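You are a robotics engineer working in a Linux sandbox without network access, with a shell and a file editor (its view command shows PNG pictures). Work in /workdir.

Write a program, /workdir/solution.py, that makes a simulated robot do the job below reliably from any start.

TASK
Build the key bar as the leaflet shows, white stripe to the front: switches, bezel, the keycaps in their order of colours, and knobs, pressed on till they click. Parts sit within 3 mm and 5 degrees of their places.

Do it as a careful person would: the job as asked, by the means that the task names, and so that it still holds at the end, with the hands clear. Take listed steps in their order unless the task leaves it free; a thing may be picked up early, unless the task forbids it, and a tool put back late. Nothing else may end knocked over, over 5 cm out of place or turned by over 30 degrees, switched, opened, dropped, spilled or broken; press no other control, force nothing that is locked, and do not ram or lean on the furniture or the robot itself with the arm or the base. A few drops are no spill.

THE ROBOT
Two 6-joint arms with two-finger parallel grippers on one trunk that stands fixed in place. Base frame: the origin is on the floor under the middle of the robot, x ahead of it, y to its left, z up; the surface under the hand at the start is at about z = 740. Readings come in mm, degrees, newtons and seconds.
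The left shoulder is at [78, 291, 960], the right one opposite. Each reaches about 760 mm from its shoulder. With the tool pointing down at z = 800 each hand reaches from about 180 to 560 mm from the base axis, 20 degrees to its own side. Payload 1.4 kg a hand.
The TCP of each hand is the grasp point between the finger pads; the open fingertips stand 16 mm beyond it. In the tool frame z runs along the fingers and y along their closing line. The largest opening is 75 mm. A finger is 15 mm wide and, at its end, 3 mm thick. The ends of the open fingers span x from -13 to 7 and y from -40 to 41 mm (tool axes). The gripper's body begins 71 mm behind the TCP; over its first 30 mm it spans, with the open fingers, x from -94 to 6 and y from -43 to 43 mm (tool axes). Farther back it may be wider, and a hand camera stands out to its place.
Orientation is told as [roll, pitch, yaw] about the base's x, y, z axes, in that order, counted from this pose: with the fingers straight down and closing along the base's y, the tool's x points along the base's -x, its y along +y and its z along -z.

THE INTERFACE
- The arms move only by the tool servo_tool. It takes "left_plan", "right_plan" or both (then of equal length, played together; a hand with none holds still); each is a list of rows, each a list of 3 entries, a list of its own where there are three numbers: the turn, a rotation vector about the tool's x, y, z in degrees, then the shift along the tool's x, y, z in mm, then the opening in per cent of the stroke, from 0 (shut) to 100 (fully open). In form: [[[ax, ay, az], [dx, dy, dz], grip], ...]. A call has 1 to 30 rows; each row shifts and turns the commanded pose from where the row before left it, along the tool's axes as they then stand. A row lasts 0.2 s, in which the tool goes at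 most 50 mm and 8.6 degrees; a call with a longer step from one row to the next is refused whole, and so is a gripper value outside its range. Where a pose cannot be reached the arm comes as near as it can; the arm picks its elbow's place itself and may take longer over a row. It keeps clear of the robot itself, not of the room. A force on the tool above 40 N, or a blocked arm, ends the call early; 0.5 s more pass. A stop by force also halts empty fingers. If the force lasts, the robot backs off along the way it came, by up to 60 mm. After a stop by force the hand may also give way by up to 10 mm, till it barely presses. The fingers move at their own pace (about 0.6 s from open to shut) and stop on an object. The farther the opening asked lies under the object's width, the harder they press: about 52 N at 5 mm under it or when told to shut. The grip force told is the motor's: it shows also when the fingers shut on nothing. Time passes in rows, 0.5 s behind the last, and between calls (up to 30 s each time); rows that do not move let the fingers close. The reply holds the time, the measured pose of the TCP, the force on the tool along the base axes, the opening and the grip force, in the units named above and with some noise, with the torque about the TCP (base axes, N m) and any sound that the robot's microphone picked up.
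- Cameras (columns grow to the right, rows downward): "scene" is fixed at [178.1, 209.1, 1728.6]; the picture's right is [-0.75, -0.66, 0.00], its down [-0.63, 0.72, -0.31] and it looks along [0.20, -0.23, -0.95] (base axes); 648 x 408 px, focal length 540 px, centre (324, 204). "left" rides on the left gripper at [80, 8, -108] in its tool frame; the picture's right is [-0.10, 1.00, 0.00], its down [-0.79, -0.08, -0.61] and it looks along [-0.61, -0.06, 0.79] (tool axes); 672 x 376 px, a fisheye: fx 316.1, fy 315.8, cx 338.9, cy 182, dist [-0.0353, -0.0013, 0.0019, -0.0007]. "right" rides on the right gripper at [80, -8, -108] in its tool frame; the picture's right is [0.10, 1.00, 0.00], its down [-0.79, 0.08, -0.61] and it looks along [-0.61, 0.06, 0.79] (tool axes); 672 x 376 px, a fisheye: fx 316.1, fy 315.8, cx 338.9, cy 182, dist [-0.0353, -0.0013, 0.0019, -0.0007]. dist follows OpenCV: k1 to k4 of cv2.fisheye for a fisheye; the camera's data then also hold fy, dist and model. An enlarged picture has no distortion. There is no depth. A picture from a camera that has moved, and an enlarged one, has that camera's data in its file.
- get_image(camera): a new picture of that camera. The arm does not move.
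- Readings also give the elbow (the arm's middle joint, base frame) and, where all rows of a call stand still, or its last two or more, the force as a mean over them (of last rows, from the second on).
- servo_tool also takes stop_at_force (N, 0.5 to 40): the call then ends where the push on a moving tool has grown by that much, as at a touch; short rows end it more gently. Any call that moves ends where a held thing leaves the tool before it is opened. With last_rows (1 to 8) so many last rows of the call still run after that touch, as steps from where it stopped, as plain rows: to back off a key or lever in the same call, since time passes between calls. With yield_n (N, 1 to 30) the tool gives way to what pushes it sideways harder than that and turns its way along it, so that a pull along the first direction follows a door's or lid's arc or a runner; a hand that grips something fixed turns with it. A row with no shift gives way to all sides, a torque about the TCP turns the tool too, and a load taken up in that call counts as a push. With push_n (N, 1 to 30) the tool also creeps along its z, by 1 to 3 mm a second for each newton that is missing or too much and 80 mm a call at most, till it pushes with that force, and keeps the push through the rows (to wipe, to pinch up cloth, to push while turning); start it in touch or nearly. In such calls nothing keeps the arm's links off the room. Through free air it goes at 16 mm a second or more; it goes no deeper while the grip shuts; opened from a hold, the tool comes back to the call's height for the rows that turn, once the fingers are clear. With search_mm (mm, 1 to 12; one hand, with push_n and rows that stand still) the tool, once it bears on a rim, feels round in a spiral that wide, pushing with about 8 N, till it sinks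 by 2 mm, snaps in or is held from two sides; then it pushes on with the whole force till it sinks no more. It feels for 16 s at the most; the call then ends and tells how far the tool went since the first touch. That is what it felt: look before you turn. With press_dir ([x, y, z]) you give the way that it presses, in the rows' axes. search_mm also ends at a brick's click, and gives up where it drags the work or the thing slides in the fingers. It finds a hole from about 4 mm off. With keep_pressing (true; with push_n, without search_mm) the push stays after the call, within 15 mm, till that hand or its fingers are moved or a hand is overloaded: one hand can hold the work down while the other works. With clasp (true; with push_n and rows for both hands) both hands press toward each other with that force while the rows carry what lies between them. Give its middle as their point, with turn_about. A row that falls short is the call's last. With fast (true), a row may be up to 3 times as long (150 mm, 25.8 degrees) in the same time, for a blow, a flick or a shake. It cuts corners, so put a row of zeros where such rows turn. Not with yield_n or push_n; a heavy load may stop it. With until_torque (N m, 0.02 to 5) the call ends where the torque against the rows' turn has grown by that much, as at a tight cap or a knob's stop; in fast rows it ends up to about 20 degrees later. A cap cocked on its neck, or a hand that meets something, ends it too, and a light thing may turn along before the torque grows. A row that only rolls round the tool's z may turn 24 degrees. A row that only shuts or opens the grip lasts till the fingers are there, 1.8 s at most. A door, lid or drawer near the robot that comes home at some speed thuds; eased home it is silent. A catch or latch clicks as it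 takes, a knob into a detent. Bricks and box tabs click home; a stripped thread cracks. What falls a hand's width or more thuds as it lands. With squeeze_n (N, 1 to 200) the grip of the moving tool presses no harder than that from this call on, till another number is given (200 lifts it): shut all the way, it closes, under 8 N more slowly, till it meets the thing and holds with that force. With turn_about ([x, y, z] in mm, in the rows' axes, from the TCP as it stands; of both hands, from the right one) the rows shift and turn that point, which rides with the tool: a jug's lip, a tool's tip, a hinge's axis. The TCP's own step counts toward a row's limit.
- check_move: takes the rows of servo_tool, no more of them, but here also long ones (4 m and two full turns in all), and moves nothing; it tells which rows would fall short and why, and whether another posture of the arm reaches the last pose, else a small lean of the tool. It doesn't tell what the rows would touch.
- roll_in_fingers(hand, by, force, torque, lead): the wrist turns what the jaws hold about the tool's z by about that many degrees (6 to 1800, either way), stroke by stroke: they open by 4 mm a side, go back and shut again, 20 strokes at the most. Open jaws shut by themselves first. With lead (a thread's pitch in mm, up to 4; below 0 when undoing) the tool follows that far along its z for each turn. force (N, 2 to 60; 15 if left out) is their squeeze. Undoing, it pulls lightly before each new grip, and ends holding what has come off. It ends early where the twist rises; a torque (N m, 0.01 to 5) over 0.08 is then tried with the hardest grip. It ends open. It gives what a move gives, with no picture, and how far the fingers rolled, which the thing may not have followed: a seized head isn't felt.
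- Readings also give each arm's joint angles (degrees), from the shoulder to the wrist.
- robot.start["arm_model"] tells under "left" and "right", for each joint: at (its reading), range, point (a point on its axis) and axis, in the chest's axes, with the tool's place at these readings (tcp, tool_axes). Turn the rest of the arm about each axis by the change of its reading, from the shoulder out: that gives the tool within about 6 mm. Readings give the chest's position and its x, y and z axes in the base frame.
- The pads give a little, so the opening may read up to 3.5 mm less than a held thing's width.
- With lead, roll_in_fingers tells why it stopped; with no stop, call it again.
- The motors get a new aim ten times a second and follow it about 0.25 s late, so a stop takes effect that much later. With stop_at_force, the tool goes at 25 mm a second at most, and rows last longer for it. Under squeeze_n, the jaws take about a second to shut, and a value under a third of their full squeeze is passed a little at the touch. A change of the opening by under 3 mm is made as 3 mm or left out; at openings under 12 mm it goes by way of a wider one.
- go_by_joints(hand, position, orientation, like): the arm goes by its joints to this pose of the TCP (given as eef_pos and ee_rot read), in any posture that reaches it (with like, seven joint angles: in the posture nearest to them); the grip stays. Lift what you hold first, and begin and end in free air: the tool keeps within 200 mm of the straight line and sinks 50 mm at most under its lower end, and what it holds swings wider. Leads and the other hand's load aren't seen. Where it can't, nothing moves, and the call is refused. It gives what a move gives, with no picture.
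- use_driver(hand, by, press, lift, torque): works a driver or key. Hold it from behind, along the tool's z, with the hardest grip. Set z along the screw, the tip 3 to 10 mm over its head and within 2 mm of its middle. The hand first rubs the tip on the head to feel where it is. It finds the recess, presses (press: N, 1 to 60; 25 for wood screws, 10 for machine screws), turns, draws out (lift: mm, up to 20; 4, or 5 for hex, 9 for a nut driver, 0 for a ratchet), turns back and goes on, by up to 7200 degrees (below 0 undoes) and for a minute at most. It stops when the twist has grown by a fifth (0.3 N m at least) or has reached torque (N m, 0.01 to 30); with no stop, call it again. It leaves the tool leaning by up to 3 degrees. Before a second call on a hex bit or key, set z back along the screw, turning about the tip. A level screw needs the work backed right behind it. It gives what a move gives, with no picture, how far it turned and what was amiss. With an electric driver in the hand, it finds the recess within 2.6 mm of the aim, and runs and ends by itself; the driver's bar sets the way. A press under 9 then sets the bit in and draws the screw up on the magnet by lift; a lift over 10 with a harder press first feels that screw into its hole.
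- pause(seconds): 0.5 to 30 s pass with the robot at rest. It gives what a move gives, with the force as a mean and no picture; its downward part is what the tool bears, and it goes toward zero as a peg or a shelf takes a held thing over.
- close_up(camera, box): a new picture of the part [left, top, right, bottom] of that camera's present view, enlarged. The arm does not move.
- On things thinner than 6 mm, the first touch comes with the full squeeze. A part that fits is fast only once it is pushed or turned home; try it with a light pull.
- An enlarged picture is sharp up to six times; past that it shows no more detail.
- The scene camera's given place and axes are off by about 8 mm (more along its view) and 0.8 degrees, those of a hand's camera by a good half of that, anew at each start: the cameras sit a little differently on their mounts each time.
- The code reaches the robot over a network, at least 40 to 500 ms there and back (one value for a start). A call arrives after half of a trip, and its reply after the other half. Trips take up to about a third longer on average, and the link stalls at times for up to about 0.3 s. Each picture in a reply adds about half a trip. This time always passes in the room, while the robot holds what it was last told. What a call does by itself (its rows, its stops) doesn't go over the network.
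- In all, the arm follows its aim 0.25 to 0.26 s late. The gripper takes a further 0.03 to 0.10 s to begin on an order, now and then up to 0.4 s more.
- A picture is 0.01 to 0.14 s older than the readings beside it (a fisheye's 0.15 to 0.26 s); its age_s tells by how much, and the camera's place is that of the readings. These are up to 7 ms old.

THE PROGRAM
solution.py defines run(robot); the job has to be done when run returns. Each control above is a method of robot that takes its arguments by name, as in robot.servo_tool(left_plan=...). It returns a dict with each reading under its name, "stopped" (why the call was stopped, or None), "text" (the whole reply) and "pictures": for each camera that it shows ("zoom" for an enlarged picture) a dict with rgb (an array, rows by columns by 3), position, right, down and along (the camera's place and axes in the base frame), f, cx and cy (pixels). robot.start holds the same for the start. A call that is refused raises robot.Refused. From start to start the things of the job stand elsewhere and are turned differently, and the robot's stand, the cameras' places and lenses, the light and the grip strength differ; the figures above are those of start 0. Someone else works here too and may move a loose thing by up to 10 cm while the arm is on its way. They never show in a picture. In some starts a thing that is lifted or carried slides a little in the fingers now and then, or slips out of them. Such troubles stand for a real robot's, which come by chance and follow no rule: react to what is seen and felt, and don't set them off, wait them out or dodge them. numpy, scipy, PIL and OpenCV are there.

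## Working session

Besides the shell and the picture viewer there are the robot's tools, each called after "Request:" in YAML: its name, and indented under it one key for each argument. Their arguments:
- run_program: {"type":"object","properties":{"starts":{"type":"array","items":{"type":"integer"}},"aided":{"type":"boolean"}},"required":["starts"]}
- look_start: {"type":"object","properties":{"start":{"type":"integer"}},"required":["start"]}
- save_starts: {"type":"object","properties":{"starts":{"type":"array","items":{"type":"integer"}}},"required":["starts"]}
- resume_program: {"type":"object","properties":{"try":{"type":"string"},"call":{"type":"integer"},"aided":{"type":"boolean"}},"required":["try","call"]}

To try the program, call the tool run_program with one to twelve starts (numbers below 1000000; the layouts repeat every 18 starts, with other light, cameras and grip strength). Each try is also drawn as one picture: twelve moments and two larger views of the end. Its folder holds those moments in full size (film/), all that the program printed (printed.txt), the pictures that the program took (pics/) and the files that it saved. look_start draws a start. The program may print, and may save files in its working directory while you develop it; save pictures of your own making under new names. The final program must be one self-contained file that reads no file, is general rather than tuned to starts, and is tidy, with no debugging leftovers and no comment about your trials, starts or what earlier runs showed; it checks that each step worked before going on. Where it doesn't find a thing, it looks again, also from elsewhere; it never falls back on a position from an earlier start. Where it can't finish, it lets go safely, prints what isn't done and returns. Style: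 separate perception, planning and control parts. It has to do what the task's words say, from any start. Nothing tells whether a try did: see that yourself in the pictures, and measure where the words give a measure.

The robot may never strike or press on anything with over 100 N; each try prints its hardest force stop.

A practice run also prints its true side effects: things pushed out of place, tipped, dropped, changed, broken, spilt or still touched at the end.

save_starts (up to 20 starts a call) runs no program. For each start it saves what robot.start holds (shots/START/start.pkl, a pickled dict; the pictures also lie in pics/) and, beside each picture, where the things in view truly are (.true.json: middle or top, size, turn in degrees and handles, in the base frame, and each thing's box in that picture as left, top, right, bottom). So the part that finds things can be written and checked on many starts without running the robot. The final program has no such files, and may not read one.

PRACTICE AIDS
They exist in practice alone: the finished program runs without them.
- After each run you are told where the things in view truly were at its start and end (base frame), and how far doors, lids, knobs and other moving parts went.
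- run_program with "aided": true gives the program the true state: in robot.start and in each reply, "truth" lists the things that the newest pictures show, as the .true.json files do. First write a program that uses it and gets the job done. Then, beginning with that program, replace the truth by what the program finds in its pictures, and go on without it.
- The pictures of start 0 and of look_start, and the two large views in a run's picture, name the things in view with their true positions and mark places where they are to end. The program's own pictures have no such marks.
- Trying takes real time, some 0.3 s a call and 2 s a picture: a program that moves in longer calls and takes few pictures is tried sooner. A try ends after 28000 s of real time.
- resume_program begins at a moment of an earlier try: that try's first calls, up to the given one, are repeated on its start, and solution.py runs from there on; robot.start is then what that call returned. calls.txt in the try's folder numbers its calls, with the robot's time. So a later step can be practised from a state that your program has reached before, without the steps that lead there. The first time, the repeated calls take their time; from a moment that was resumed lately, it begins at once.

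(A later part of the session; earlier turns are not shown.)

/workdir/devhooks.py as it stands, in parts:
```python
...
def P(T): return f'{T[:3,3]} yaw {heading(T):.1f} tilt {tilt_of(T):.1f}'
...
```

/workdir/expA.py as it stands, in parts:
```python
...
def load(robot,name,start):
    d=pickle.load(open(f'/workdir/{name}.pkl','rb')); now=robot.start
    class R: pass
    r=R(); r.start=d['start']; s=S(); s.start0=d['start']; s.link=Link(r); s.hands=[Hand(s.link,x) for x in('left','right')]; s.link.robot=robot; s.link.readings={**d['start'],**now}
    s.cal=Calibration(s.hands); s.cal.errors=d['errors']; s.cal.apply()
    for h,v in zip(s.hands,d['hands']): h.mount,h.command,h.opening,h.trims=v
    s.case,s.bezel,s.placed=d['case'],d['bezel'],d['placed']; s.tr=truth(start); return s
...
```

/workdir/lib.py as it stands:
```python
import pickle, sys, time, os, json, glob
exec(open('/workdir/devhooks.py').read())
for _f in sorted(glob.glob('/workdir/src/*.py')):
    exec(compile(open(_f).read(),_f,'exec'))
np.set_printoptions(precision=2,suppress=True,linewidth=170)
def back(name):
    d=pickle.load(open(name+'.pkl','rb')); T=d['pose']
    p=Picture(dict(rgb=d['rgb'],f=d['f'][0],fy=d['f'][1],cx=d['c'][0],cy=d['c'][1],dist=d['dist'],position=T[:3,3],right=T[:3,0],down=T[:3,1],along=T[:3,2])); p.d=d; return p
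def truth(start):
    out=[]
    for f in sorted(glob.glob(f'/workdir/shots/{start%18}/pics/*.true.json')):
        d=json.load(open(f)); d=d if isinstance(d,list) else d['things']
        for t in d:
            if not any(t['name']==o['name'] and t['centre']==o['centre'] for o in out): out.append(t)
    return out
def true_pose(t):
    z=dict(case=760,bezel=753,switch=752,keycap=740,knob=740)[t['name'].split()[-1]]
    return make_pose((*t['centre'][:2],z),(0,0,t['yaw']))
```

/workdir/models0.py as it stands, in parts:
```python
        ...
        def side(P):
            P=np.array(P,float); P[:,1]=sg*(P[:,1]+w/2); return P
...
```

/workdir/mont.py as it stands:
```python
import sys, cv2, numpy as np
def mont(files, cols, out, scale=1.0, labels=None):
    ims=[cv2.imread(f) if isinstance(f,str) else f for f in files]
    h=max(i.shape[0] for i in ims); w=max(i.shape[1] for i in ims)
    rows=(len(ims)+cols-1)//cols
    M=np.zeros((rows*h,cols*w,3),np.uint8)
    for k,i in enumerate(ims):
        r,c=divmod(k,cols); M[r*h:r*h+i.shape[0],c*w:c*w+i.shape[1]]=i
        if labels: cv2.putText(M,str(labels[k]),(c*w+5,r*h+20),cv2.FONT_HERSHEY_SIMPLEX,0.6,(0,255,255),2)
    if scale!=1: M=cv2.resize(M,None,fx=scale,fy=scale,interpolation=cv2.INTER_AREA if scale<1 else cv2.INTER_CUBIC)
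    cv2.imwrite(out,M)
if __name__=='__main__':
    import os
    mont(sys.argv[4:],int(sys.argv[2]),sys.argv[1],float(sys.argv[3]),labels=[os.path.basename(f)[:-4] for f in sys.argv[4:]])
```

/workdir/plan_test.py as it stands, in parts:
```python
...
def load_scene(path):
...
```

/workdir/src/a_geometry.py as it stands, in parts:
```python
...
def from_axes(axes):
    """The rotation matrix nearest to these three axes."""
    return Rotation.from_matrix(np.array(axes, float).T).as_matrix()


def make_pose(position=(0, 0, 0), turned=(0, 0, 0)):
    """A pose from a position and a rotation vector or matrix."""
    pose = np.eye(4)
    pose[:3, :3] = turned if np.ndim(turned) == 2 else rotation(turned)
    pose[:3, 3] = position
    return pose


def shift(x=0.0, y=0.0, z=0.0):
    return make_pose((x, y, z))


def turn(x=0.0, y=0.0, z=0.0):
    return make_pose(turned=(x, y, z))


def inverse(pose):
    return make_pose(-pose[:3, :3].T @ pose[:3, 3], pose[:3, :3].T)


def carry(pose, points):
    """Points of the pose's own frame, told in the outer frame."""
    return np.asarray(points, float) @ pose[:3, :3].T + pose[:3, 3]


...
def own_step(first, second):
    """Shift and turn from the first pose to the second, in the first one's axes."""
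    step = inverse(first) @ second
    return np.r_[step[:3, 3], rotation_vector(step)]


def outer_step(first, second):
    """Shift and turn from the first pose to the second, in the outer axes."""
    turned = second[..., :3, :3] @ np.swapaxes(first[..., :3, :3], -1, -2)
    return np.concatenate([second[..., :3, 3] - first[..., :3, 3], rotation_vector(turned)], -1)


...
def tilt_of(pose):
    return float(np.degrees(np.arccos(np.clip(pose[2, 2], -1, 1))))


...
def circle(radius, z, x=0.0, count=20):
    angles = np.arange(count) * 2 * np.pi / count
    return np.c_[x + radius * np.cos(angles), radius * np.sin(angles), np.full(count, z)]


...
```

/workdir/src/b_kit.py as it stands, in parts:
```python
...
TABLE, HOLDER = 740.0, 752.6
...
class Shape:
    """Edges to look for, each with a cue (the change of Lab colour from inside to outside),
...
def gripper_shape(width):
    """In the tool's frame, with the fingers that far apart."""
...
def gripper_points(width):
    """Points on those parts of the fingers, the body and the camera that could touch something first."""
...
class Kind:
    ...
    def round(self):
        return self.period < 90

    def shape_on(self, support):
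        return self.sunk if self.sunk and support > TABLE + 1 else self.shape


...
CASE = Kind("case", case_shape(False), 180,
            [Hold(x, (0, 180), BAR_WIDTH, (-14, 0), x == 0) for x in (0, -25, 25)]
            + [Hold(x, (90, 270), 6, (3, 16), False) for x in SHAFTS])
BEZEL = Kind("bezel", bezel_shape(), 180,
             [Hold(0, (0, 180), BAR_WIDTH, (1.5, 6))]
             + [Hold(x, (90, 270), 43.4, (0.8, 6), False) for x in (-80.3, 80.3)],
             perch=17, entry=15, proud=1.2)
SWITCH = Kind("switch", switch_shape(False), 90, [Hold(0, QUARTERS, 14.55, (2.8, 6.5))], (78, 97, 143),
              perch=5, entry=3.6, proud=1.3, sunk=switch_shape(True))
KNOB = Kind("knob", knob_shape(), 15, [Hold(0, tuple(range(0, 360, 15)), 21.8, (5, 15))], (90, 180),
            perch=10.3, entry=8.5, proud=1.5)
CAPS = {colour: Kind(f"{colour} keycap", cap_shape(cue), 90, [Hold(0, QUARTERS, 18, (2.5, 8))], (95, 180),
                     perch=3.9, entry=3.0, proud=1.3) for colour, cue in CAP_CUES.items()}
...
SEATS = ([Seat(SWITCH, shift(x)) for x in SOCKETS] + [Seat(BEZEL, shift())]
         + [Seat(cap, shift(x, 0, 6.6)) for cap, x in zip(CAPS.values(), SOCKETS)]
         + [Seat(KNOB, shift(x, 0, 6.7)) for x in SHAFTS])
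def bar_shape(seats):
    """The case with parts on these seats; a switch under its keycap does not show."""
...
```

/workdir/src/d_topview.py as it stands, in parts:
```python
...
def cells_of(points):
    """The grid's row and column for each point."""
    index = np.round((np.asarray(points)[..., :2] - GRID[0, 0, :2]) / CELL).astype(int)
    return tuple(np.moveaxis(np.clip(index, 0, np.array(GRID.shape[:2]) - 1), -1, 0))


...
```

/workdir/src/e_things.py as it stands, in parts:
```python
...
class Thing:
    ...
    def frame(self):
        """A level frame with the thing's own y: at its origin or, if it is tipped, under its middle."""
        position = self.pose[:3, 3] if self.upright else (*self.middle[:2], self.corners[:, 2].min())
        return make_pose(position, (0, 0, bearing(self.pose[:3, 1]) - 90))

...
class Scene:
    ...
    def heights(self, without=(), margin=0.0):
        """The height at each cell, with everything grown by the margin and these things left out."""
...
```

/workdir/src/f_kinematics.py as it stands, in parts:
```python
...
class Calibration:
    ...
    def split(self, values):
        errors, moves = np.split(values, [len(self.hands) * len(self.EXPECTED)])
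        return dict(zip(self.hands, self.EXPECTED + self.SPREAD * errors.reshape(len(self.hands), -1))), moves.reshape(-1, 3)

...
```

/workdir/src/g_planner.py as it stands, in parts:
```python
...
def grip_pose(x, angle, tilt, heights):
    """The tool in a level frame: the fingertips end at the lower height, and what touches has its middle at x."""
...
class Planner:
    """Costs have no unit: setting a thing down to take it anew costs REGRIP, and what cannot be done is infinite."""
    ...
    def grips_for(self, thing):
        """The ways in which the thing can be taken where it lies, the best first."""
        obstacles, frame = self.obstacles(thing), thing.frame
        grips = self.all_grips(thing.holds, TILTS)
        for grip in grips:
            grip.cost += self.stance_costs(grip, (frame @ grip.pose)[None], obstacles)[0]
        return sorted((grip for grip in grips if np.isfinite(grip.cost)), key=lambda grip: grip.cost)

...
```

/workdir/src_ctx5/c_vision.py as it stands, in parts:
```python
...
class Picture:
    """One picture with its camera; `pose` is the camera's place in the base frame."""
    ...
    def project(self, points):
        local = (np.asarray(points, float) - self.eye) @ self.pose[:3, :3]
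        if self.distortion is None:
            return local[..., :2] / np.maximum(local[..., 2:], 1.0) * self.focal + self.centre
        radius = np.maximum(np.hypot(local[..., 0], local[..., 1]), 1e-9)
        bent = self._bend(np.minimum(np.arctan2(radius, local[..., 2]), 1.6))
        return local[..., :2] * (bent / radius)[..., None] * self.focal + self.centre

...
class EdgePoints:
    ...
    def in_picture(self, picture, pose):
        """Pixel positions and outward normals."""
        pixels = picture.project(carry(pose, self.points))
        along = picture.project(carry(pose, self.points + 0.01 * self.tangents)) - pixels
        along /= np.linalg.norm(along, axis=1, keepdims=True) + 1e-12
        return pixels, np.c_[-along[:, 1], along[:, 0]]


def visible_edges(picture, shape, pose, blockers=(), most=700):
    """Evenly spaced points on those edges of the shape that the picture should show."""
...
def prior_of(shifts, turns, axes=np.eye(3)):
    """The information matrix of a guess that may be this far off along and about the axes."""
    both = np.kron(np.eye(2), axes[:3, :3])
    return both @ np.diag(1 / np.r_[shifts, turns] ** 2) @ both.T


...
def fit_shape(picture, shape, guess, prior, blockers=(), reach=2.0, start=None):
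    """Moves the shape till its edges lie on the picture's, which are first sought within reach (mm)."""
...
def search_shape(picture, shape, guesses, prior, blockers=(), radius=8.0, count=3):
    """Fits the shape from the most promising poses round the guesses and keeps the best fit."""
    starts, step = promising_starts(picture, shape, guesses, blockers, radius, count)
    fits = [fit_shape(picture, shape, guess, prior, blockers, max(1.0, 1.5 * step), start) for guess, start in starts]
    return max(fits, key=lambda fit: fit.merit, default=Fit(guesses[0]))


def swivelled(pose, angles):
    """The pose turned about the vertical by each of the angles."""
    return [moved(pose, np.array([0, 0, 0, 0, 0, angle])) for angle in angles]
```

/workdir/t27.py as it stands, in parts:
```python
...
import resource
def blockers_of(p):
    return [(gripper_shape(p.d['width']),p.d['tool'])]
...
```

```bash
cd /workdir && python3 mont.py view/b.png 2 1.0 runs/037_start12/475_locate.jpg runs/037_start12/477_sight.jpg runs/037_start12/483_locate.jpg runs/037_start28/340_inspect.jpg; awk '/SEAT 13/,/SETBACK/' runs/037_start16/log.txt | grep "trim\|r n9" | sed -n 4,30p | cut -c1-90
```

```text
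      809.3 r n9 [409.9 109.  800. ] F [ 1. -0.  5.] w 20.8 
      trim [ 2.28 -1.09 -0.  ] [-3.26  0.   -0.37]
      812.6 r n9 [408.4 107.4 798.1] F [-2. -2.  2.] w 20.8 
      trim [ 0.28 -0.31  2.1 ] [-3.44  0.2  -1.74]
      815.8 r n9 [406.6 106.1 799.7] F [1. 0. 7.] w 20.8 
      trim [-2.53 -0.49 -0.  ] [-1.79  0.52 -1.74]
      818.9 r n9 [408.5 109.8 799.3] F [0. 0. 6.] w 20.8 
      trim [ 1.78 -0.14 -0.  ] [-2.95  0.61 -1.74]
      822.1 r n9 [406.3 107.1 799.6] F [ 0. -1.  7.] w 20.8 
      trim [-2.28 -0.69 -0.  ] [-1.47  1.06 -1.74]
      825.4 r n9 [409.3 110.8 799.4] F [ 0. -1.  6.] w 20.8 
      trim [ 3.12  0.02 -0.  ] [-3.49  1.05 -1.74]
      828.5 r n9 [407.7 109.6 798.8] F [0. 0. 6.] w 20.8 
      trim [ 1.48  1.34 -0.  ] [-4.46  0.18 -1.74]
      831.7 r n9 [407.8 108.6 798.5] F [1. 0. 4.] w 20.8 
      trim [ 0.66  0.18 -0.  ] [-4.88  0.06 -1.74]
      835.0 r n9 [405.9 106.1 799.5] F [0. 0. 8.] w 20.8 
      trim [-3.18  1.01 -0.  ] [-2.82 -0.6  -1.74]
      838.2 r n9 [408.6 108.6 798.4] F [-0.  0.  6.] w 20.8 
      trim [ 1.77  1.31 -0.  ] [-3.97 -1.45 -1.74]
      841.4 r n9 [407.8 105.4 799.5] F [1. 1. 7.] w 20.8 
      trim [-1.71  0.06 -0.  ] [-2.85 -1.49 -1.74]
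      844.6 r n9 [409.8 107.2 798.2] F [-1. -0.  5.] w 20.8 
      trim [ 1.42  0.89 -0.  ] [-3.77 -2.07 -1.74]
      847.8 r n9 [409.5 104.  799.4] F [0. 0. 6.] w 20.8 
      trim [-0.71 -0.87 -0.  ] [-3.31 -1.5  -1.74]
      851.1 r n9 [411.  106.5 799.4] F [-1. -0.  5.] w 20.8 
```

View /workdir/view/b.png

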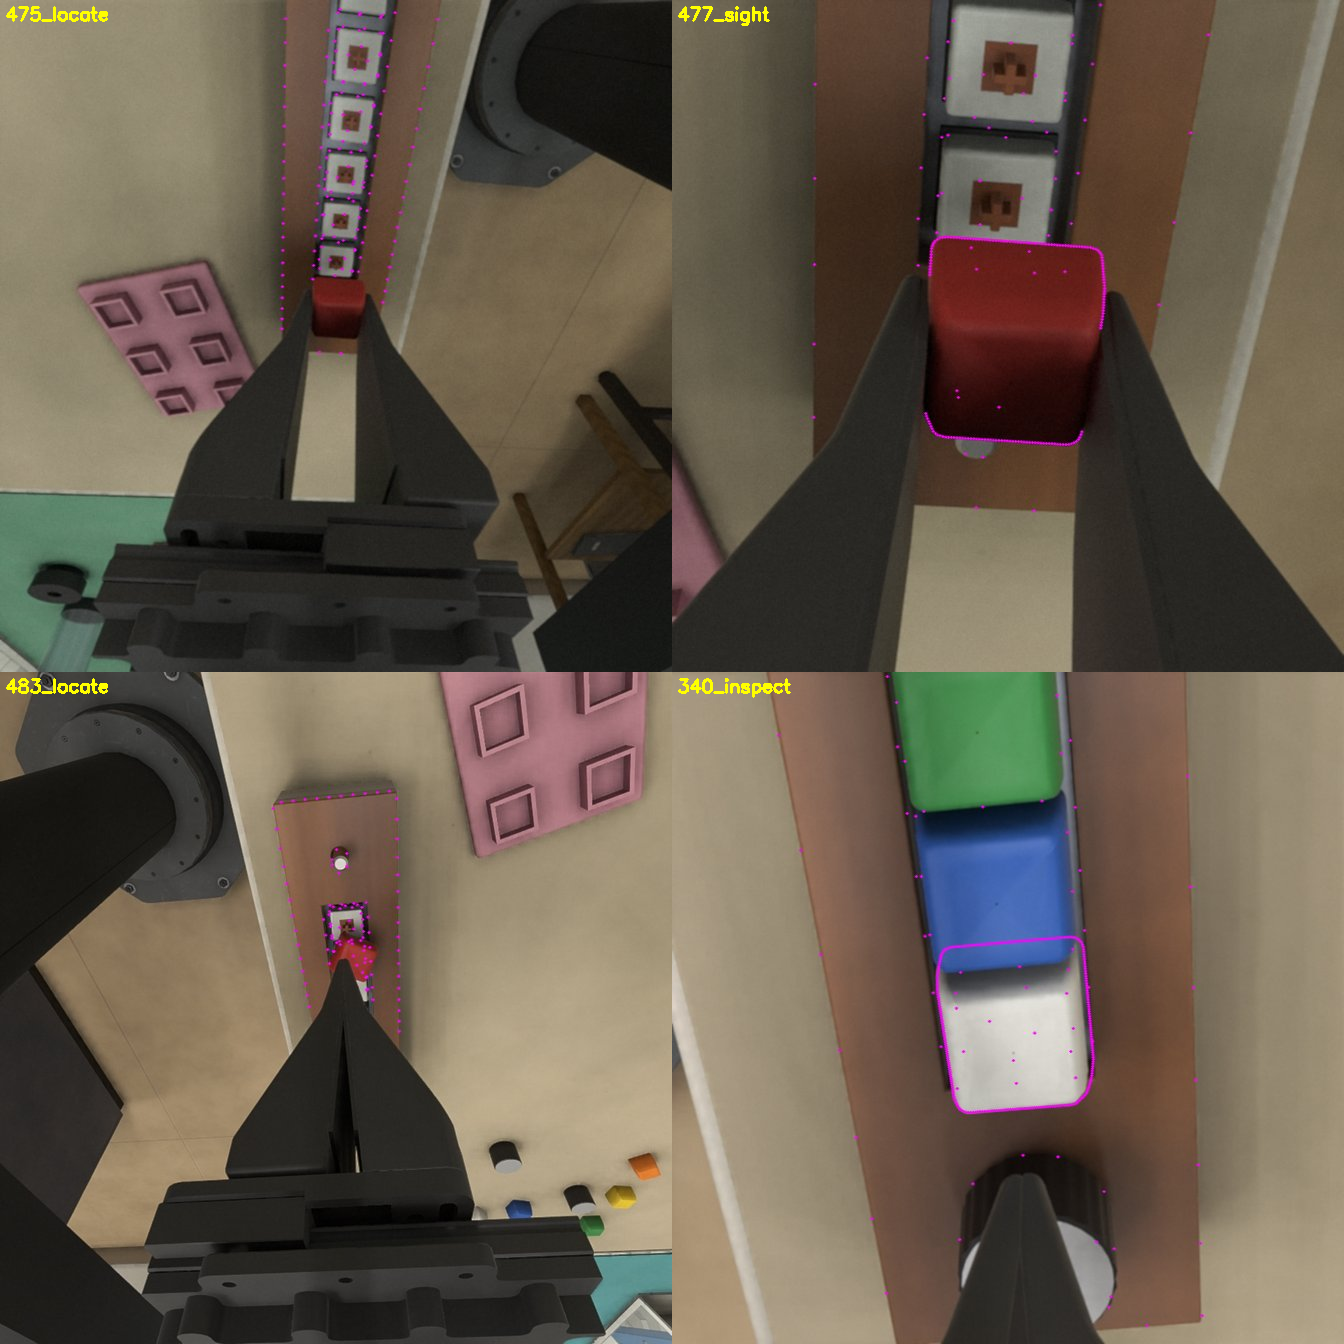

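```bash
cd /workdir && awk '$2>884 && $2<903' runs/037_start12/calls.txt; ls runs/037_start12/pics | tail -5; ls runs/037_start12/pics | wc -l; du -sh runs; df -h /workdir | tail -1
```

```text
645 888.3 s servo_tool
646 888.5 s close_up
647 889.0 s close_up
648 892.0 s servo_tool
649 892.1 s close_up
650 893.6 s servo_tool
651 894.9 s servo_tool
652 896.2 s servo_tool
653 897.5 s servo_tool
654 898.7 s servo_tool
655 900.0 s servo_tool
656 901.5 s servo_tool
657 901.7 s close_up
988_zoom.png
990_zoom.json
990_zoom.png
991_zoom.json
991_zoom.png
1126
7.6G	runs
/dev/vda        252G  9.0G   73G  12% /
```

```bash
cd /workdir && cat >> lib.py <<'EOF'
def raw(run,call):
    f=glob.glob(f'/workdir/runs/{run}/pics/{call:03d}_*.png')[0]; d=json.load(open(f[:-4]+'.json'))
    d['rgb']=cv2.imread(f)[...,::-1].copy(); return Picture(d)
def overlay(p,items,bl=(),most=900):
    im=p.rgb[...,::-1].copy()
    for shape,pose in items:
        e=visible_edges(p,shape,pose,bl,most=most)
        for q in e.in_picture(p,pose)[0]: cv2.circle(im,(int(q[0]*16-8),int(q[1]*16-8)),12,(255,0,255),-1,cv2.LINE_AA,4)
    return im
EOF
cat runs/037_start12/pics/647_zoom.json; cat > t28.py <<'EOF'
from lib import *
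bar=bar_shape(SEATS[:7]); ims=[]
guess=make_pose((379,2.6,760),(0,0,-90.2))
for call in (646,647,649):
    p=raw('037_start12',call)
    tool=p.pose@inverse(make_pose((80,-8,-108),from_axes([[0.1,1,0],[-0.79,0.08,-0.61],[-0.61,0.06,0.79]])))
    bl=[(gripper_shape(17.6),tool),(CAPS['red'].shape,tool@shift(z=18.5)@turn(y=180))]
    if call==646:
        f=search_shape(p,bar,swivelled(guess,(-4,0,4)),prior_of((20,20,10),(4,4,6)),bl,30,8); guess=f.pose
    print(call,P(guess))
    for dx in range(-6,7):
        f=fit_shape(p,bar,guess@shift(dx),prior_of((1.2,1.2,0.6),(0.4,0.4,0.7)),bl,2.5)
        print('  ',dx,own_step(guess,f.pose),round(f.support,2),round(f.length),len(visible_edges(p,bar,f.pose,bl)))
    ims.append(overlay(p,[(bar,fit_shape(p,bar,guess,prior_of((1.2,1.2,0.6),(0.4,0.4,0.7)),bl,2.5).pose)],bl))
cv2.imwrite('view/b.png',np.hstack(ims))
EOF
python3 t28.py
```

```text
646 [379.    2.6 760. ] yaw -94.2 tilt 0.0
   -6 [-6.  0.  0.  0.  0.  0.] 0.0 0 0
   -5 [-5.  0.  0.  0.  0.  0.] 0.0 0 0
   -4 [-4.  0.  0.  0.  0.  0.] 0.0 0 0
   -3 [-3.  0.  0.  0.  0.  0.] 0.0 0 0
   -2 [-2.  0.  0.  0.  0.  0.] 0.0 0 0
   -1 [-1.  0.  0.  0.  0.  0.] 0.0 0 0
   0 [0. 0. 0. 0. 0. 0.] 0.0 0 0
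   1 [1. 0. 0. 0. 0. 0.] 0.0 0 0
   2 [2. 0. 0. 0. 0. 0.] 0.0 0 0
   3 [3. 0. 0. 0. 0. 0.] 0.0 0 0
   4 [4. 0. 0. 0. 0. 0.] 0.0 0 0
   5 [5. 0. 0. 0. 0. 0.] 0.0 0 0
   6 [6. 0. 0. 0. 0. 0.] 0.0 0 0cat: runs/037_start12/pics/647_zoom.json: No such file or directory
Traceback (most recent call last):
  File "/workdir/t28.py", line 5, in <module>
    p=raw('037_start12',call)
  File "/workdir/lib.py", line 20, in raw
    f=glob.glob(f'/workdir/runs/{run}/pics/{call:03d}_*.png')[0]; d=json.load(open(f[:-4]+'.json'))
      ~~~~~~~~~~~~~~~~~~~~~~~~~~~~~~~~~~~~~~~~~~~~~~~~~~~~~~~^^^
IndexError: list index out of range
```

View /workdir/view/b.png

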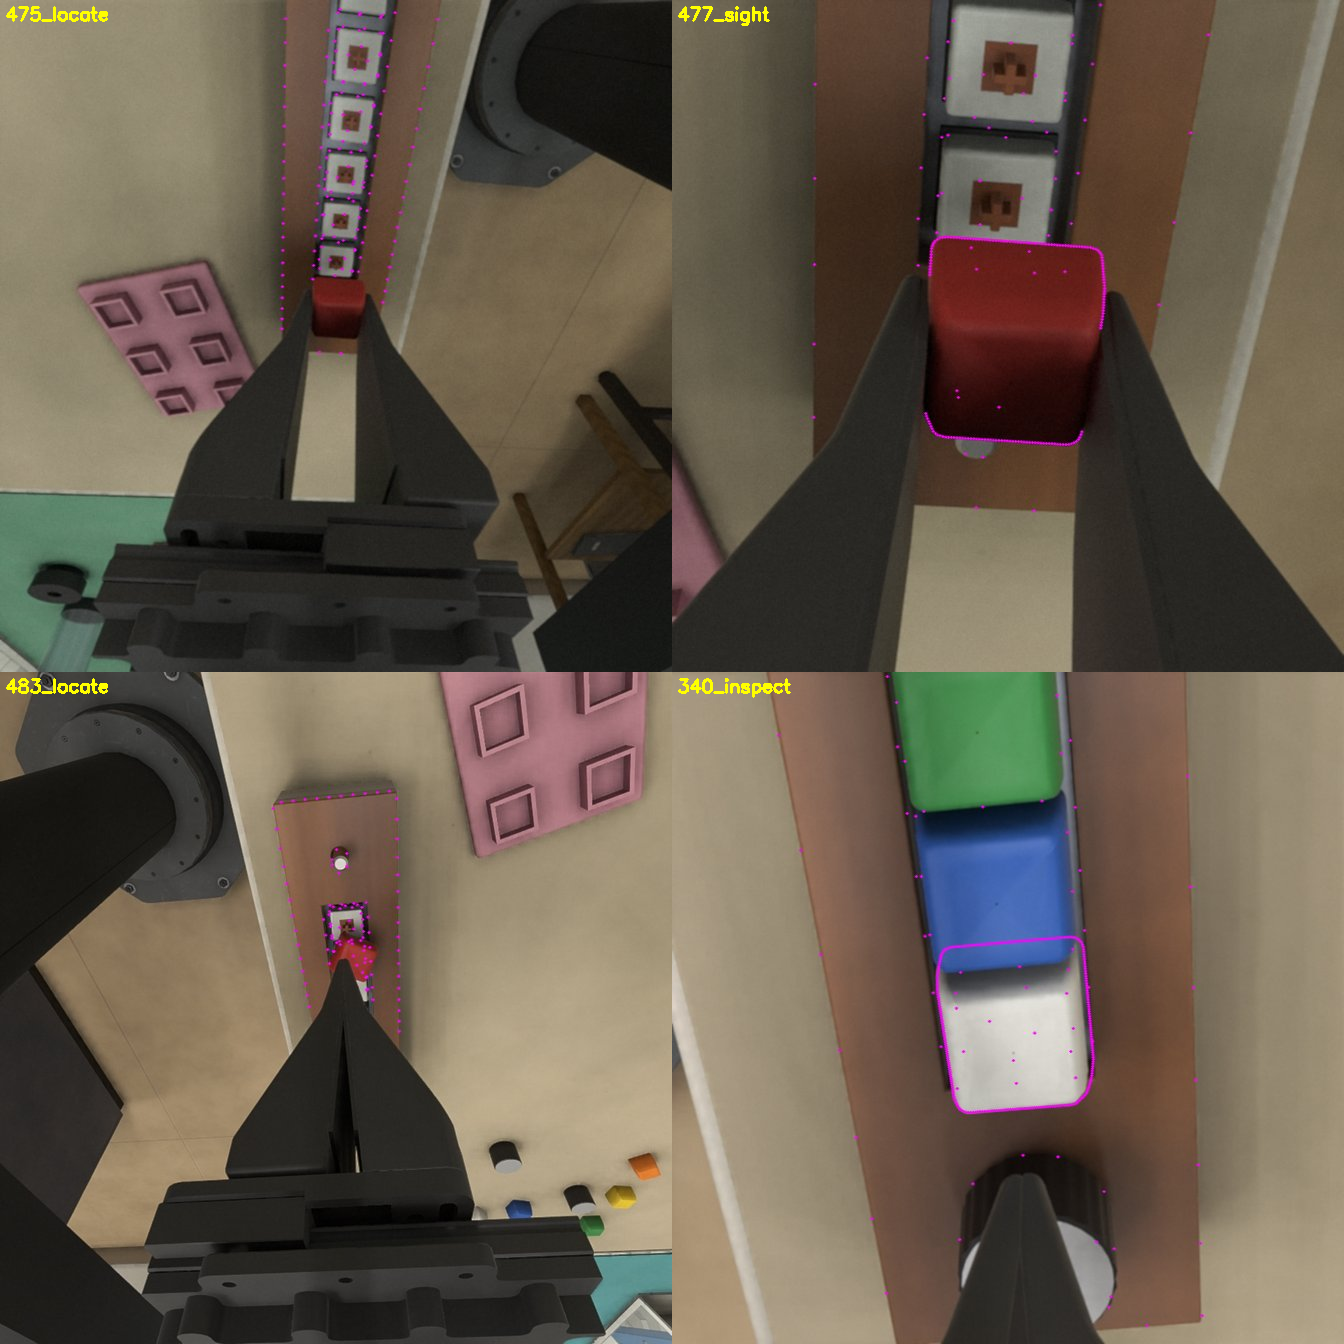

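```bash
cd /workdir && cat >> lib.py <<'EOF'
def raw(run,shot):
    """raw picture behind overlay number `shot`"""
    j=cv2.imread(glob.glob(f'/workdir/runs/{run}/{shot:03d}_*.jpg')[0]); small=lambda im:cv2.resize(im,(24,24),interpolation=cv2.INTER_AREA).astype(float)
    c=f'/workdir/runs/{run}/thumbs.pkl'
    if not os.path.exists(c): pickle.dump({f:small(cv2.imread(f)) for f in glob.glob(f'/workdir/runs/{run}/pics/*.png')},open(c,'wb'))
    th=pickle.load(open(c,'rb')); s=small(j); f=min(th,key=lambda f:np.median(np.abs(th[f]-s))+0.2*np.abs(th[f]-s).mean())
    d=json.load(open(f[:-4]+'.json')); d['rgb']=cv2.imread(f)[...,::-1].copy(); p=Picture(d); p.file=f; return p
EOF
sed -i 's/(646,647,649)/(475,477,479)/; s/call==646/call==475/; s/print(call,P(guess))/print(call,p.file,P(guess))/; s/range(-6,7)/range(-6,7,2)/' t28.py; python3 t28.py
```

```text
475 /workdir/runs/037_start12/pics/700_zoom.png [387.    32.73 762.78] yaw -90.1 tilt 4.7
   -6 [-4.75 -0.01  0.08  0.07 -0.04 -0.01] 0.54 610 439
   -4 [-4.21 -0.02  0.06  0.05 -0.04 -0.02] 0.55 620 438
   -2 [-0.01  0.   -0.    0.01  0.02  0.  ] 0.79 865 427
   0 [-0.    0.   -0.01  0.01  0.02  0.  ] 0.79 860 427
   2 [ 0.   -0.   -0.02  0.01  0.02  0.  ] 0.79 858 427
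   4 [ 3.79 -0.01  0.14  0.07 -0.08 -0.02] 0.62 649 413
   6 [ 7.01 -0.02  0.07  0.08 -0.07 -0.02] 0.57 589 405
477 /workdir/runs/037_start12/pics/701_zoom.png [387.    32.73 762.78] yaw -90.1 tilt 4.7
   -6 [-3.4   1.42  0.08 -0.01 -0.04 -0.02] 0.45 156 128
   -4 [-3.5   1.44 -0.11  0.06  0.01 -0.03] 0.48 170 127
   -2 [-1.5   1.37  0.93 -0.2   0.69  0.06] 0.61 196 117
   0 [-1.48  1.39  0.95 -0.21  0.69  0.07] 0.62 199 117
   2 [-0.09  1.42  1.1  -0.1   0.53  0.08] 0.43 138 116
   4 [ 4.87  1.33  1.14  0.01  0.42 -0.  ] 0.38 129 111
   6 [ 9.22  1.28  1.02  0.08  0.52 -0.04] 0.43 140 106
479 /workdir/runs/037_start12/pics/703_zoom.png [387.    32.73 762.78] yaw -90.1 tilt 4.7
   -6 [-6.76 -0.58  0.01  0.47 -0.08  0.31] 0.43 154 113
   -4 [-6.76 -0.75  0.03  0.48  0.05  0.01] 0.44 157 114
   -2 [ 0.42 -0.78  0.01 -0.27 -0.52 -0.05] 0.54 179 114
   0 [ 2.2  -0.53  0.14 -0.35  0.32 -0.08] 0.74 269 115
   2 [ 2.2  -0.54  0.14 -0.36  0.33 -0.09] 0.76 276 115
   4 [ 2.23 -0.53  0.2  -0.34  0.3  -0.08] 0.75 274 115
   6 [ 2.24 -0.52  0.23 -0.34  0.29 -0.08] 0.75 274 115
```

```bash
cd /workdir && grep -B1 -A1 "located switch \[-3\.  *-3.54" runs/037_start9/log.txt; ls runs/037_start9/*scene*; grep "THING switch.*tilt [89]" runs/037_start9/log.txt; cat plan_test.py; python3 - <<'EOF'
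import json,glob
for s in (5,7,9,13):
    seen=set()
    for f in sorted(glob.glob(f'/workdir/shots/{s}/pics/*.true.json')):
        d=json.load(open(f)); d=d if isinstance(d,list) else d['things']
        for t in d:
            if ('switch' in t['name'] and t['centre'][2]<750 or 'holder' in t['name']) and t['name'] not in seen: seen.add(t['name']); print(s,{k:v for k,v in t.items() if k!='box'})
EOF
```

```text
      617.5 l n17 [463.3 -12.6 800. ] F [1. 0. 1.] w 27.6 
   located switch [-3.   -3.54  3.32  0.85 -7.53  1.01] 0.54 86
   > 301_locate
runs/037_start9/106_scene.png
runs/037_start9/107_scene.pkl
runs/037_start9/269_scene.png
runs/037_start9/270_scene.pkl
runs/037_start9/353_scene.png
runs/037_start9/354_scene.pkl
runs/037_start9/399_scene.png
runs/037_start9/400_scene.pkl
runs/037_start9/453_scene.png
runs/037_start9/454_scene.pkl
THING switch [473.84 -16.03 748.52] yaw -58.6 tilt 94.6 740.0
THING switch [472.74 -16.95 748.26] yaw -56.3 tilt 93.1 740.0
THING switch [472.64 -15.57 748.11] yaw 13.3 tilt 94.1 740.0
THING switch [473.5  -16.29 748.18] yaw -41.5 tilt 94.1 740.0
THING switch [471.69 -12.89 748.11] yaw 15.0 tilt 93.8 740.0
exec(open('/workdir/lib.py').read())
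LOG_TO_STDOUT=True; SHOTS=False
KINDS={k.name:k for k in [CASE,BEZEL,SWITCH,KNOB,*CAPS.values()]}
class FakeRobot: pass
def load_scene(path):
    d=pickle.load(open(path,'rb')); n=int(path.split('start')[1].split('/')[0])%18
    r=FakeRobot(); r.start=pickle.load(open(f'/workdir/shots/{n}/start.pkl','rb'))
    hands=[Hand(Link(r),s) for s in ('left','right')]
    for h,(o,f) in zip(hands,d['cal']): h.offsets,h.arm.footing=o,f
    sc=Scene.__new__(Scene); sc.fixtures=d['fixtures'].astype(np.float32); sc.ground=d['ground']; sc.loose=[]
    for name,T,sup in d['things']:
        k=KINDS[name]
        if k is SWITCH and tilt_of(T)<20 and sup==740: sup=HOLDER; T=T.copy(); T[2,3]=HOLDER-0.3; T[:2,3]-=(8,0)
        t=Thing(k,k.shape_on(sup) if tilt_of(T)<25 else k.shape,T,sup)
        if k is CASE: sc.bar=t
        else: sc.loose.append(t)
    return hands,sc
def say(thing,m):
    g=m.grip
    print(f'  {thing.kind.name:14s}',P(thing.pose),g.hand.side,'x',g.hold.x,'tilt',g.tilt,'roll',g.hand.arm.joints_for(thing.frame@g.pose)[5].round(),'cost',round(m.cost,1),'LAST' if m.last else 'stage',P(m.goal))
def put(thing,goal):
    thing.shape=thing.shape if thing.kind is CASE else thing.kind.shape
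    thing.pose,thing.support=goal,TABLE
    if tilt_of(goal)<30: thing.pose=shift(*thing.middle[:2],TABLE)@turn(z=heading(thing.frame))@lying(thing.shape)
def fetch(pl,thing,place):
    for enough in (Planner.REGRIP,20,20,20,20,np.inf):
        m=pl.move_for(thing,place,enough); say(thing,m)
        if m.last: return m
        put(thing,m.goal)
    raise Setback('never')
def dry(path):
    hands,sc=load_scene(path); pl=Planner(hands,sc); t0=time.time()
    spot=pl.work_spot(SEATS); print(' t',round(time.time()-t0,1))
    if spot is not None:
        for thing,b in pl.in_the_way(spot[None]).items():
            if b[0]: m=pl.move_aside(thing,spot); say(thing,m); put(thing,m.goal)
        put(sc.bar,fetch(pl,sc.bar,spot).goal)
    for i,seat in enumerate(SEATS):
        place=sc.bar.pose@seat.pose
        thing=pl.handiest(seat.kind,place); fetch(pl,thing,place); sc.loose.remove(thing); sc.bar.shape=bar_shape(SEATS[:i+1])
    print(' t',round(time.time()-t0,1))
if __name__=='__main__':
    for p in sys.argv[1:]:
        print(p)
        try: dry(p)
        except Setback as e: print('SETBACK',e)
5 {'name': 'key switch', 'centre': [512.0, 150.0, 748.0], 'size': [16.0, 16.0, 15.0], 'yaw': 67.0, 'tilt': 78, 'foot_top_z': [739.0, 757.0]}
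7 {'name': 'key switch', 'centre': [396.0, 242.0, 748.0], 'size': [16.0, 16.0, 15.0], 'yaw': -3.0, 'tilt': 95, 'foot_top_z': [739.0, 756.0]}
9 {'name': 'key switch', 'centre': [473.0, -6.0, 748.0], 'size': [16.0, 16.0, 15.0], 'yaw': 79.0, 'tilt': 95, 'foot_top_z': [739.0, 756.0]}
13 {'name': 'key switch', 'centre': [414.0, 211.0, 748.0], 'size': [16.0, 16.0, 15.0], 'yaw': -92.0, 'tilt': 95, 'foot_top_z': [739.0, 756.0]}
```

```bash
cd /workdir && cat > t29.py <<'EOF'
exec(open('plan_test.py').read().split("if __name__")[0])
ims=[]
for n in ('107','270','354','400','454'):
    hands,sc=load_scene(f'runs/037_start9/{n}_scene.pkl'); pl=Planner(hands,sc)
    t=[t for t in sc.loose if not t.upright][0]
    gs=pl.grips_for(t); print(n,'frame',P(t.frame),[(g.hand.side[0],g.tilt,round(g.cost,1)) for g in gs])
    c=cells_of(t.middle); h=sc.heights([t])[c[0]-50:c[0]+50,c[1]-50:c[1]+50]
    im=cv2.applyColorMap(np.clip((h-740)*8,0,255).astype(np.uint8),cv2.COLORMAP_JET)
    for p in t.corners: q=np.array(cells_of(p))-c+50; im[q[0],q[1]]=255
    for p in carry(t.frame@grip_pose(0,0,0,(2.5,13)),gripper_points(27.5)):
        q=np.array(cells_of(p))-c+50
        if p[2]<754: im[q[0],q[1]]=(0,0,255)
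    ims.append(cv2.resize(im[::-1,::-1],None,fx=3,fy=3,interpolation=0))
a=cv2.imread('runs/037_start9/301_locate.jpg'); b=cv2.imread(sorted(glob.glob('runs/037_start9/43*_seen.jpg'))[0])
cv2.imwrite('view/b.png',np.vstack([np.hstack(ims),np.hstack([a,b,np.zeros((672,156,3),np.uint8)])]))
EOF
python3 t29.py
```

```text
107 frame [471.2  -15.47 740.  ] yaw 167.6 tilt 0.0 []
270 frame [470.1  -16.43 740.  ] yaw 168.6 tilt 0.0 [('l', 30, np.float64(2.7)), ('r', 30, np.float64(2.7)), ('l', 40, np.float64(3.1)), ('r', 40, np.float64(3.1))]
354 frame [469.99 -15.11 740.  ] yaw 170.4 tilt 0.0 []
400 frame [470.86 -15.73 740.  ] yaw 167.9 tilt 0.0 []
454 frame [469.04 -12.4  740.  ] yaw 169.6 tilt 0.0 []
```

View /workdir/view/b.png

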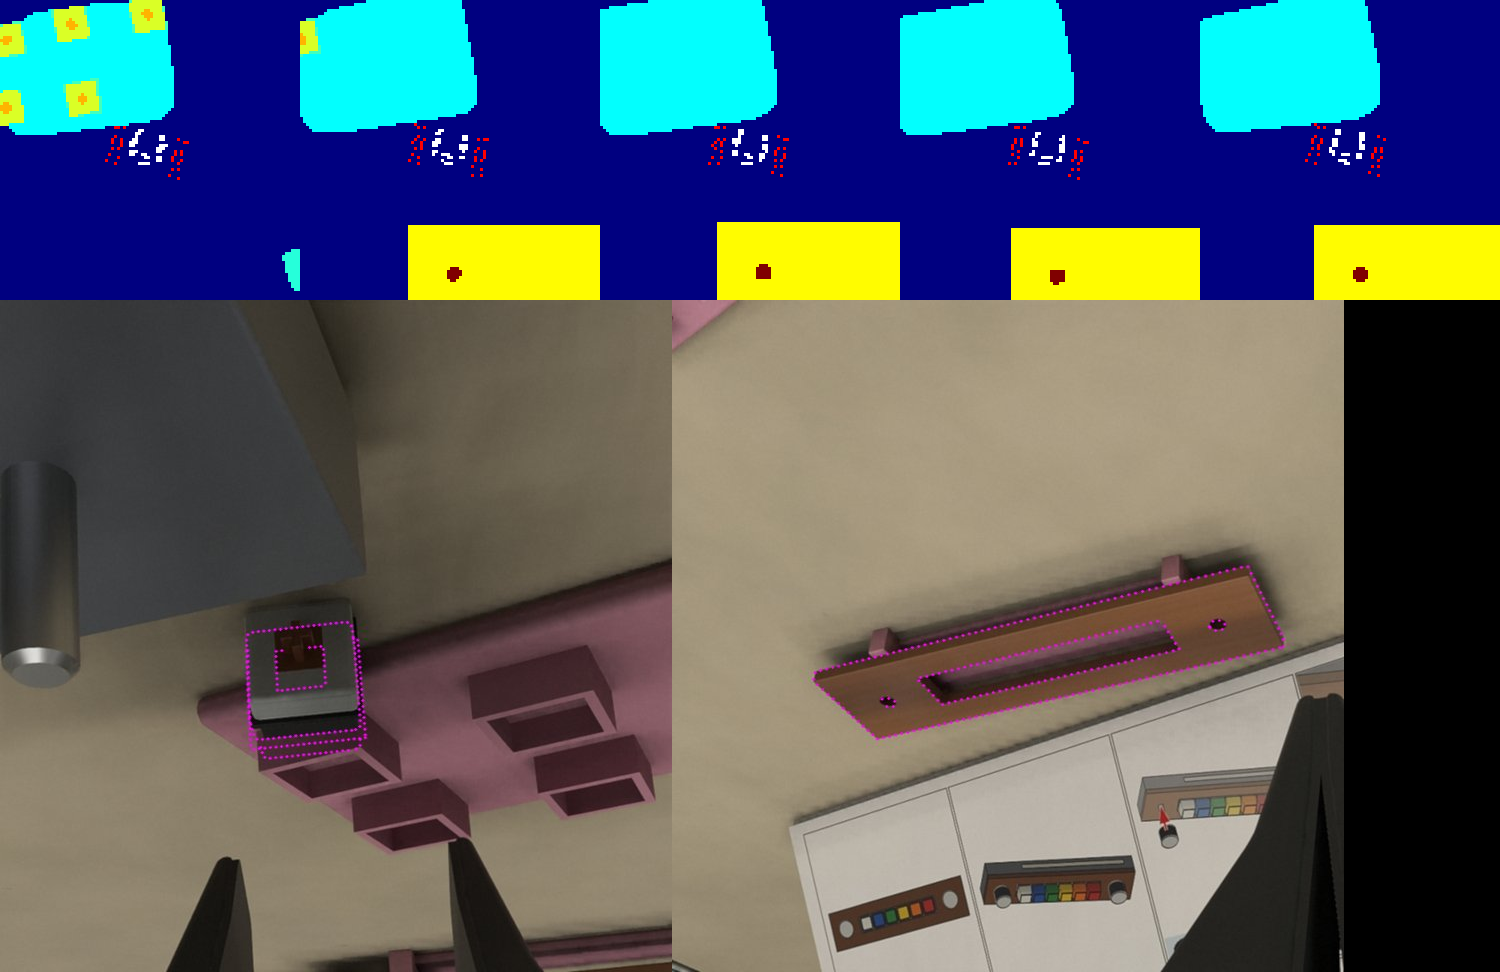

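```bash
cd /workdir
cat > t30.py <<'EOF'
from lib import *
KINDS={k.name:k for k in [CASE,BEZEL,SWITCH,KNOB,*CAPS.values()]}
def blockers_of(p):
    out=[]
    for solids,T in p.d['blockers']: s=Shape(); s.solids=solids; out.append((s,T))
    return out
if __name__=='__main__':
  ims=[]
  for n in sorted(glob.glob('runs/03[67]_start*/*_locate.pkl')):
    p=back(n[:-4]); k=KINDS[p.d['kind']]
    if k is CASE: continue
    g=p.d['guess']; bl=blockers_of(p); shape=k.shape if tilt_of(g)>25 or g[2,3]<749 else k.shape_on(HOLDER)
    old=fit_shape(p,shape,p.d['poses'][0],prior_of((1,1,1),(1,1,1)),bl,1)
    t=time.time(); new=search_shape(p,shape,swivelled(g,(-10,0,10) if not k.long else (-3,0,3)),prior_of((14,14,5),(3,3,8)),bl,14,12); t=time.time()-t
    print(n[5:-11],k.name,round(tilt_of(g)),'old',round(old.support,2),round(old.length),'new',round(new.support,2),round(new.length),outer_step(old.pose,new.pose),round(t,1))
    if old.support<0.6 and old.support>0: 
        im=overlay(p,[(shape,new.pose)],bl); c=np.clip(p.project(new.pose[:3,3]).astype(int),168,504)
        im=cv2.resize(im,(336,336)) if k.long else im[c[1]-168:c[1]+168,c[0]-168:c[0]+168].copy(); cv2.putText(im,n[5:-11],(2,14),0,0.5,(0,255,255),1); ims.append(im)
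  while len(ims)%5: ims.append(ims[0]*0)
  cv2.imwrite('view/b.png',np.vstack([np.hstack(ims[i:i+5]) for i in range(0,len(ims),5)]))
EOF
python3 t30.py
```

```text
036_start11/191 bezel 0 old 0.7 380 new 0.7 379 [-0.11 -0.    0.06 -0.01  0.03 -0.03] 0.1
037_start12/315 bezel 0 old 0.49 266 new 0.47 254 [-14.65  -7.62   2.67   0.51   7.63  -0.29] 0.2
037_start12/353 bezel 0 old 0.69 396 new 0.71 396 [-1.98  0.23  0.56  0.01  0.27 -0.08] 0.1
037_start12/354 bezel 1 old 0.69 375 new 0.71 381 [-9.73 -4.34  0.74  0.18  0.94  0.83] 0.2
037_start13/204 switch 0 old 0.27 40 new 0.38 56 [ 0.15 -0.51  9.37 -1.33 -1.76 -0.1 ] 0.7
037_start15/096 green keycap 0 old 0.0 0 new 0.0 0 [0. 0. 0. 0. 0. 0.] 0.3
037_start16/218 bezel 0 old 0.69 370 new 0.7 382 [0.13 0.01 0.28 0.4  1.   0.91] 0.1
037_start16/456 knob 2 old 0.66 84 new 0.74 95 [ -0.19   0.2   -0.     0.54   0.14 -52.41] 0.3
037_start16/460 knob 0 old 0.72 55 new 0.54 41 [ 0.34 -0.52  0.03  0.16 -0.15 -9.21] 0.3
037_start21/316 knob 1 old 0.7 96 new 0.74 100 [-1.63 -0.93  0.5  -1.28 -0.84 51.19] 0.5
037_start21/319 knob 2 old 0.69 94 new 0.72 97 [ -2.09  -1.43   0.69   0.56   0.62 -30.77] 0.3
037_start23/197 switch 0 old 0.32 23 new 0.94 138 [-14.63   3.36   3.11   0.56  -0.14  -3.24] 0.4
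037_start23/237 switch 0 old 0.34 52 new 0.36 55 [-2.09 -8.52 -0.55 -3.37  3.35 -3.32] 0.4
037_start23/283 switch 0 old 0.39 58 new 0.39 60 [-2.66 -8.36  0.59 -3.95  3.07 -2.48] 0.4
037_start24/309 knob 1 old 0.7 94 new 0.72 96 [ -2.43  -0.92   0.59   1.57   0.73 -61.11] 0.4
037_start28/306 knob 1 old 0.56 73 new 0.66 88 [ -2.23   0.01   0.6    0.72  -0.9  -37.02] 0.3
037_start28/307 knob 1 old 0.55 72 new 0.66 88 [ -2.73   0.2    0.69   0.73  -0.91 -40.07] 0.3
037_start9/301 switch 93 old 0.54 86 new 0.46 72 [ 0.58 -0.13 -0.44  1.28  6.29  0.12] 0.5
```

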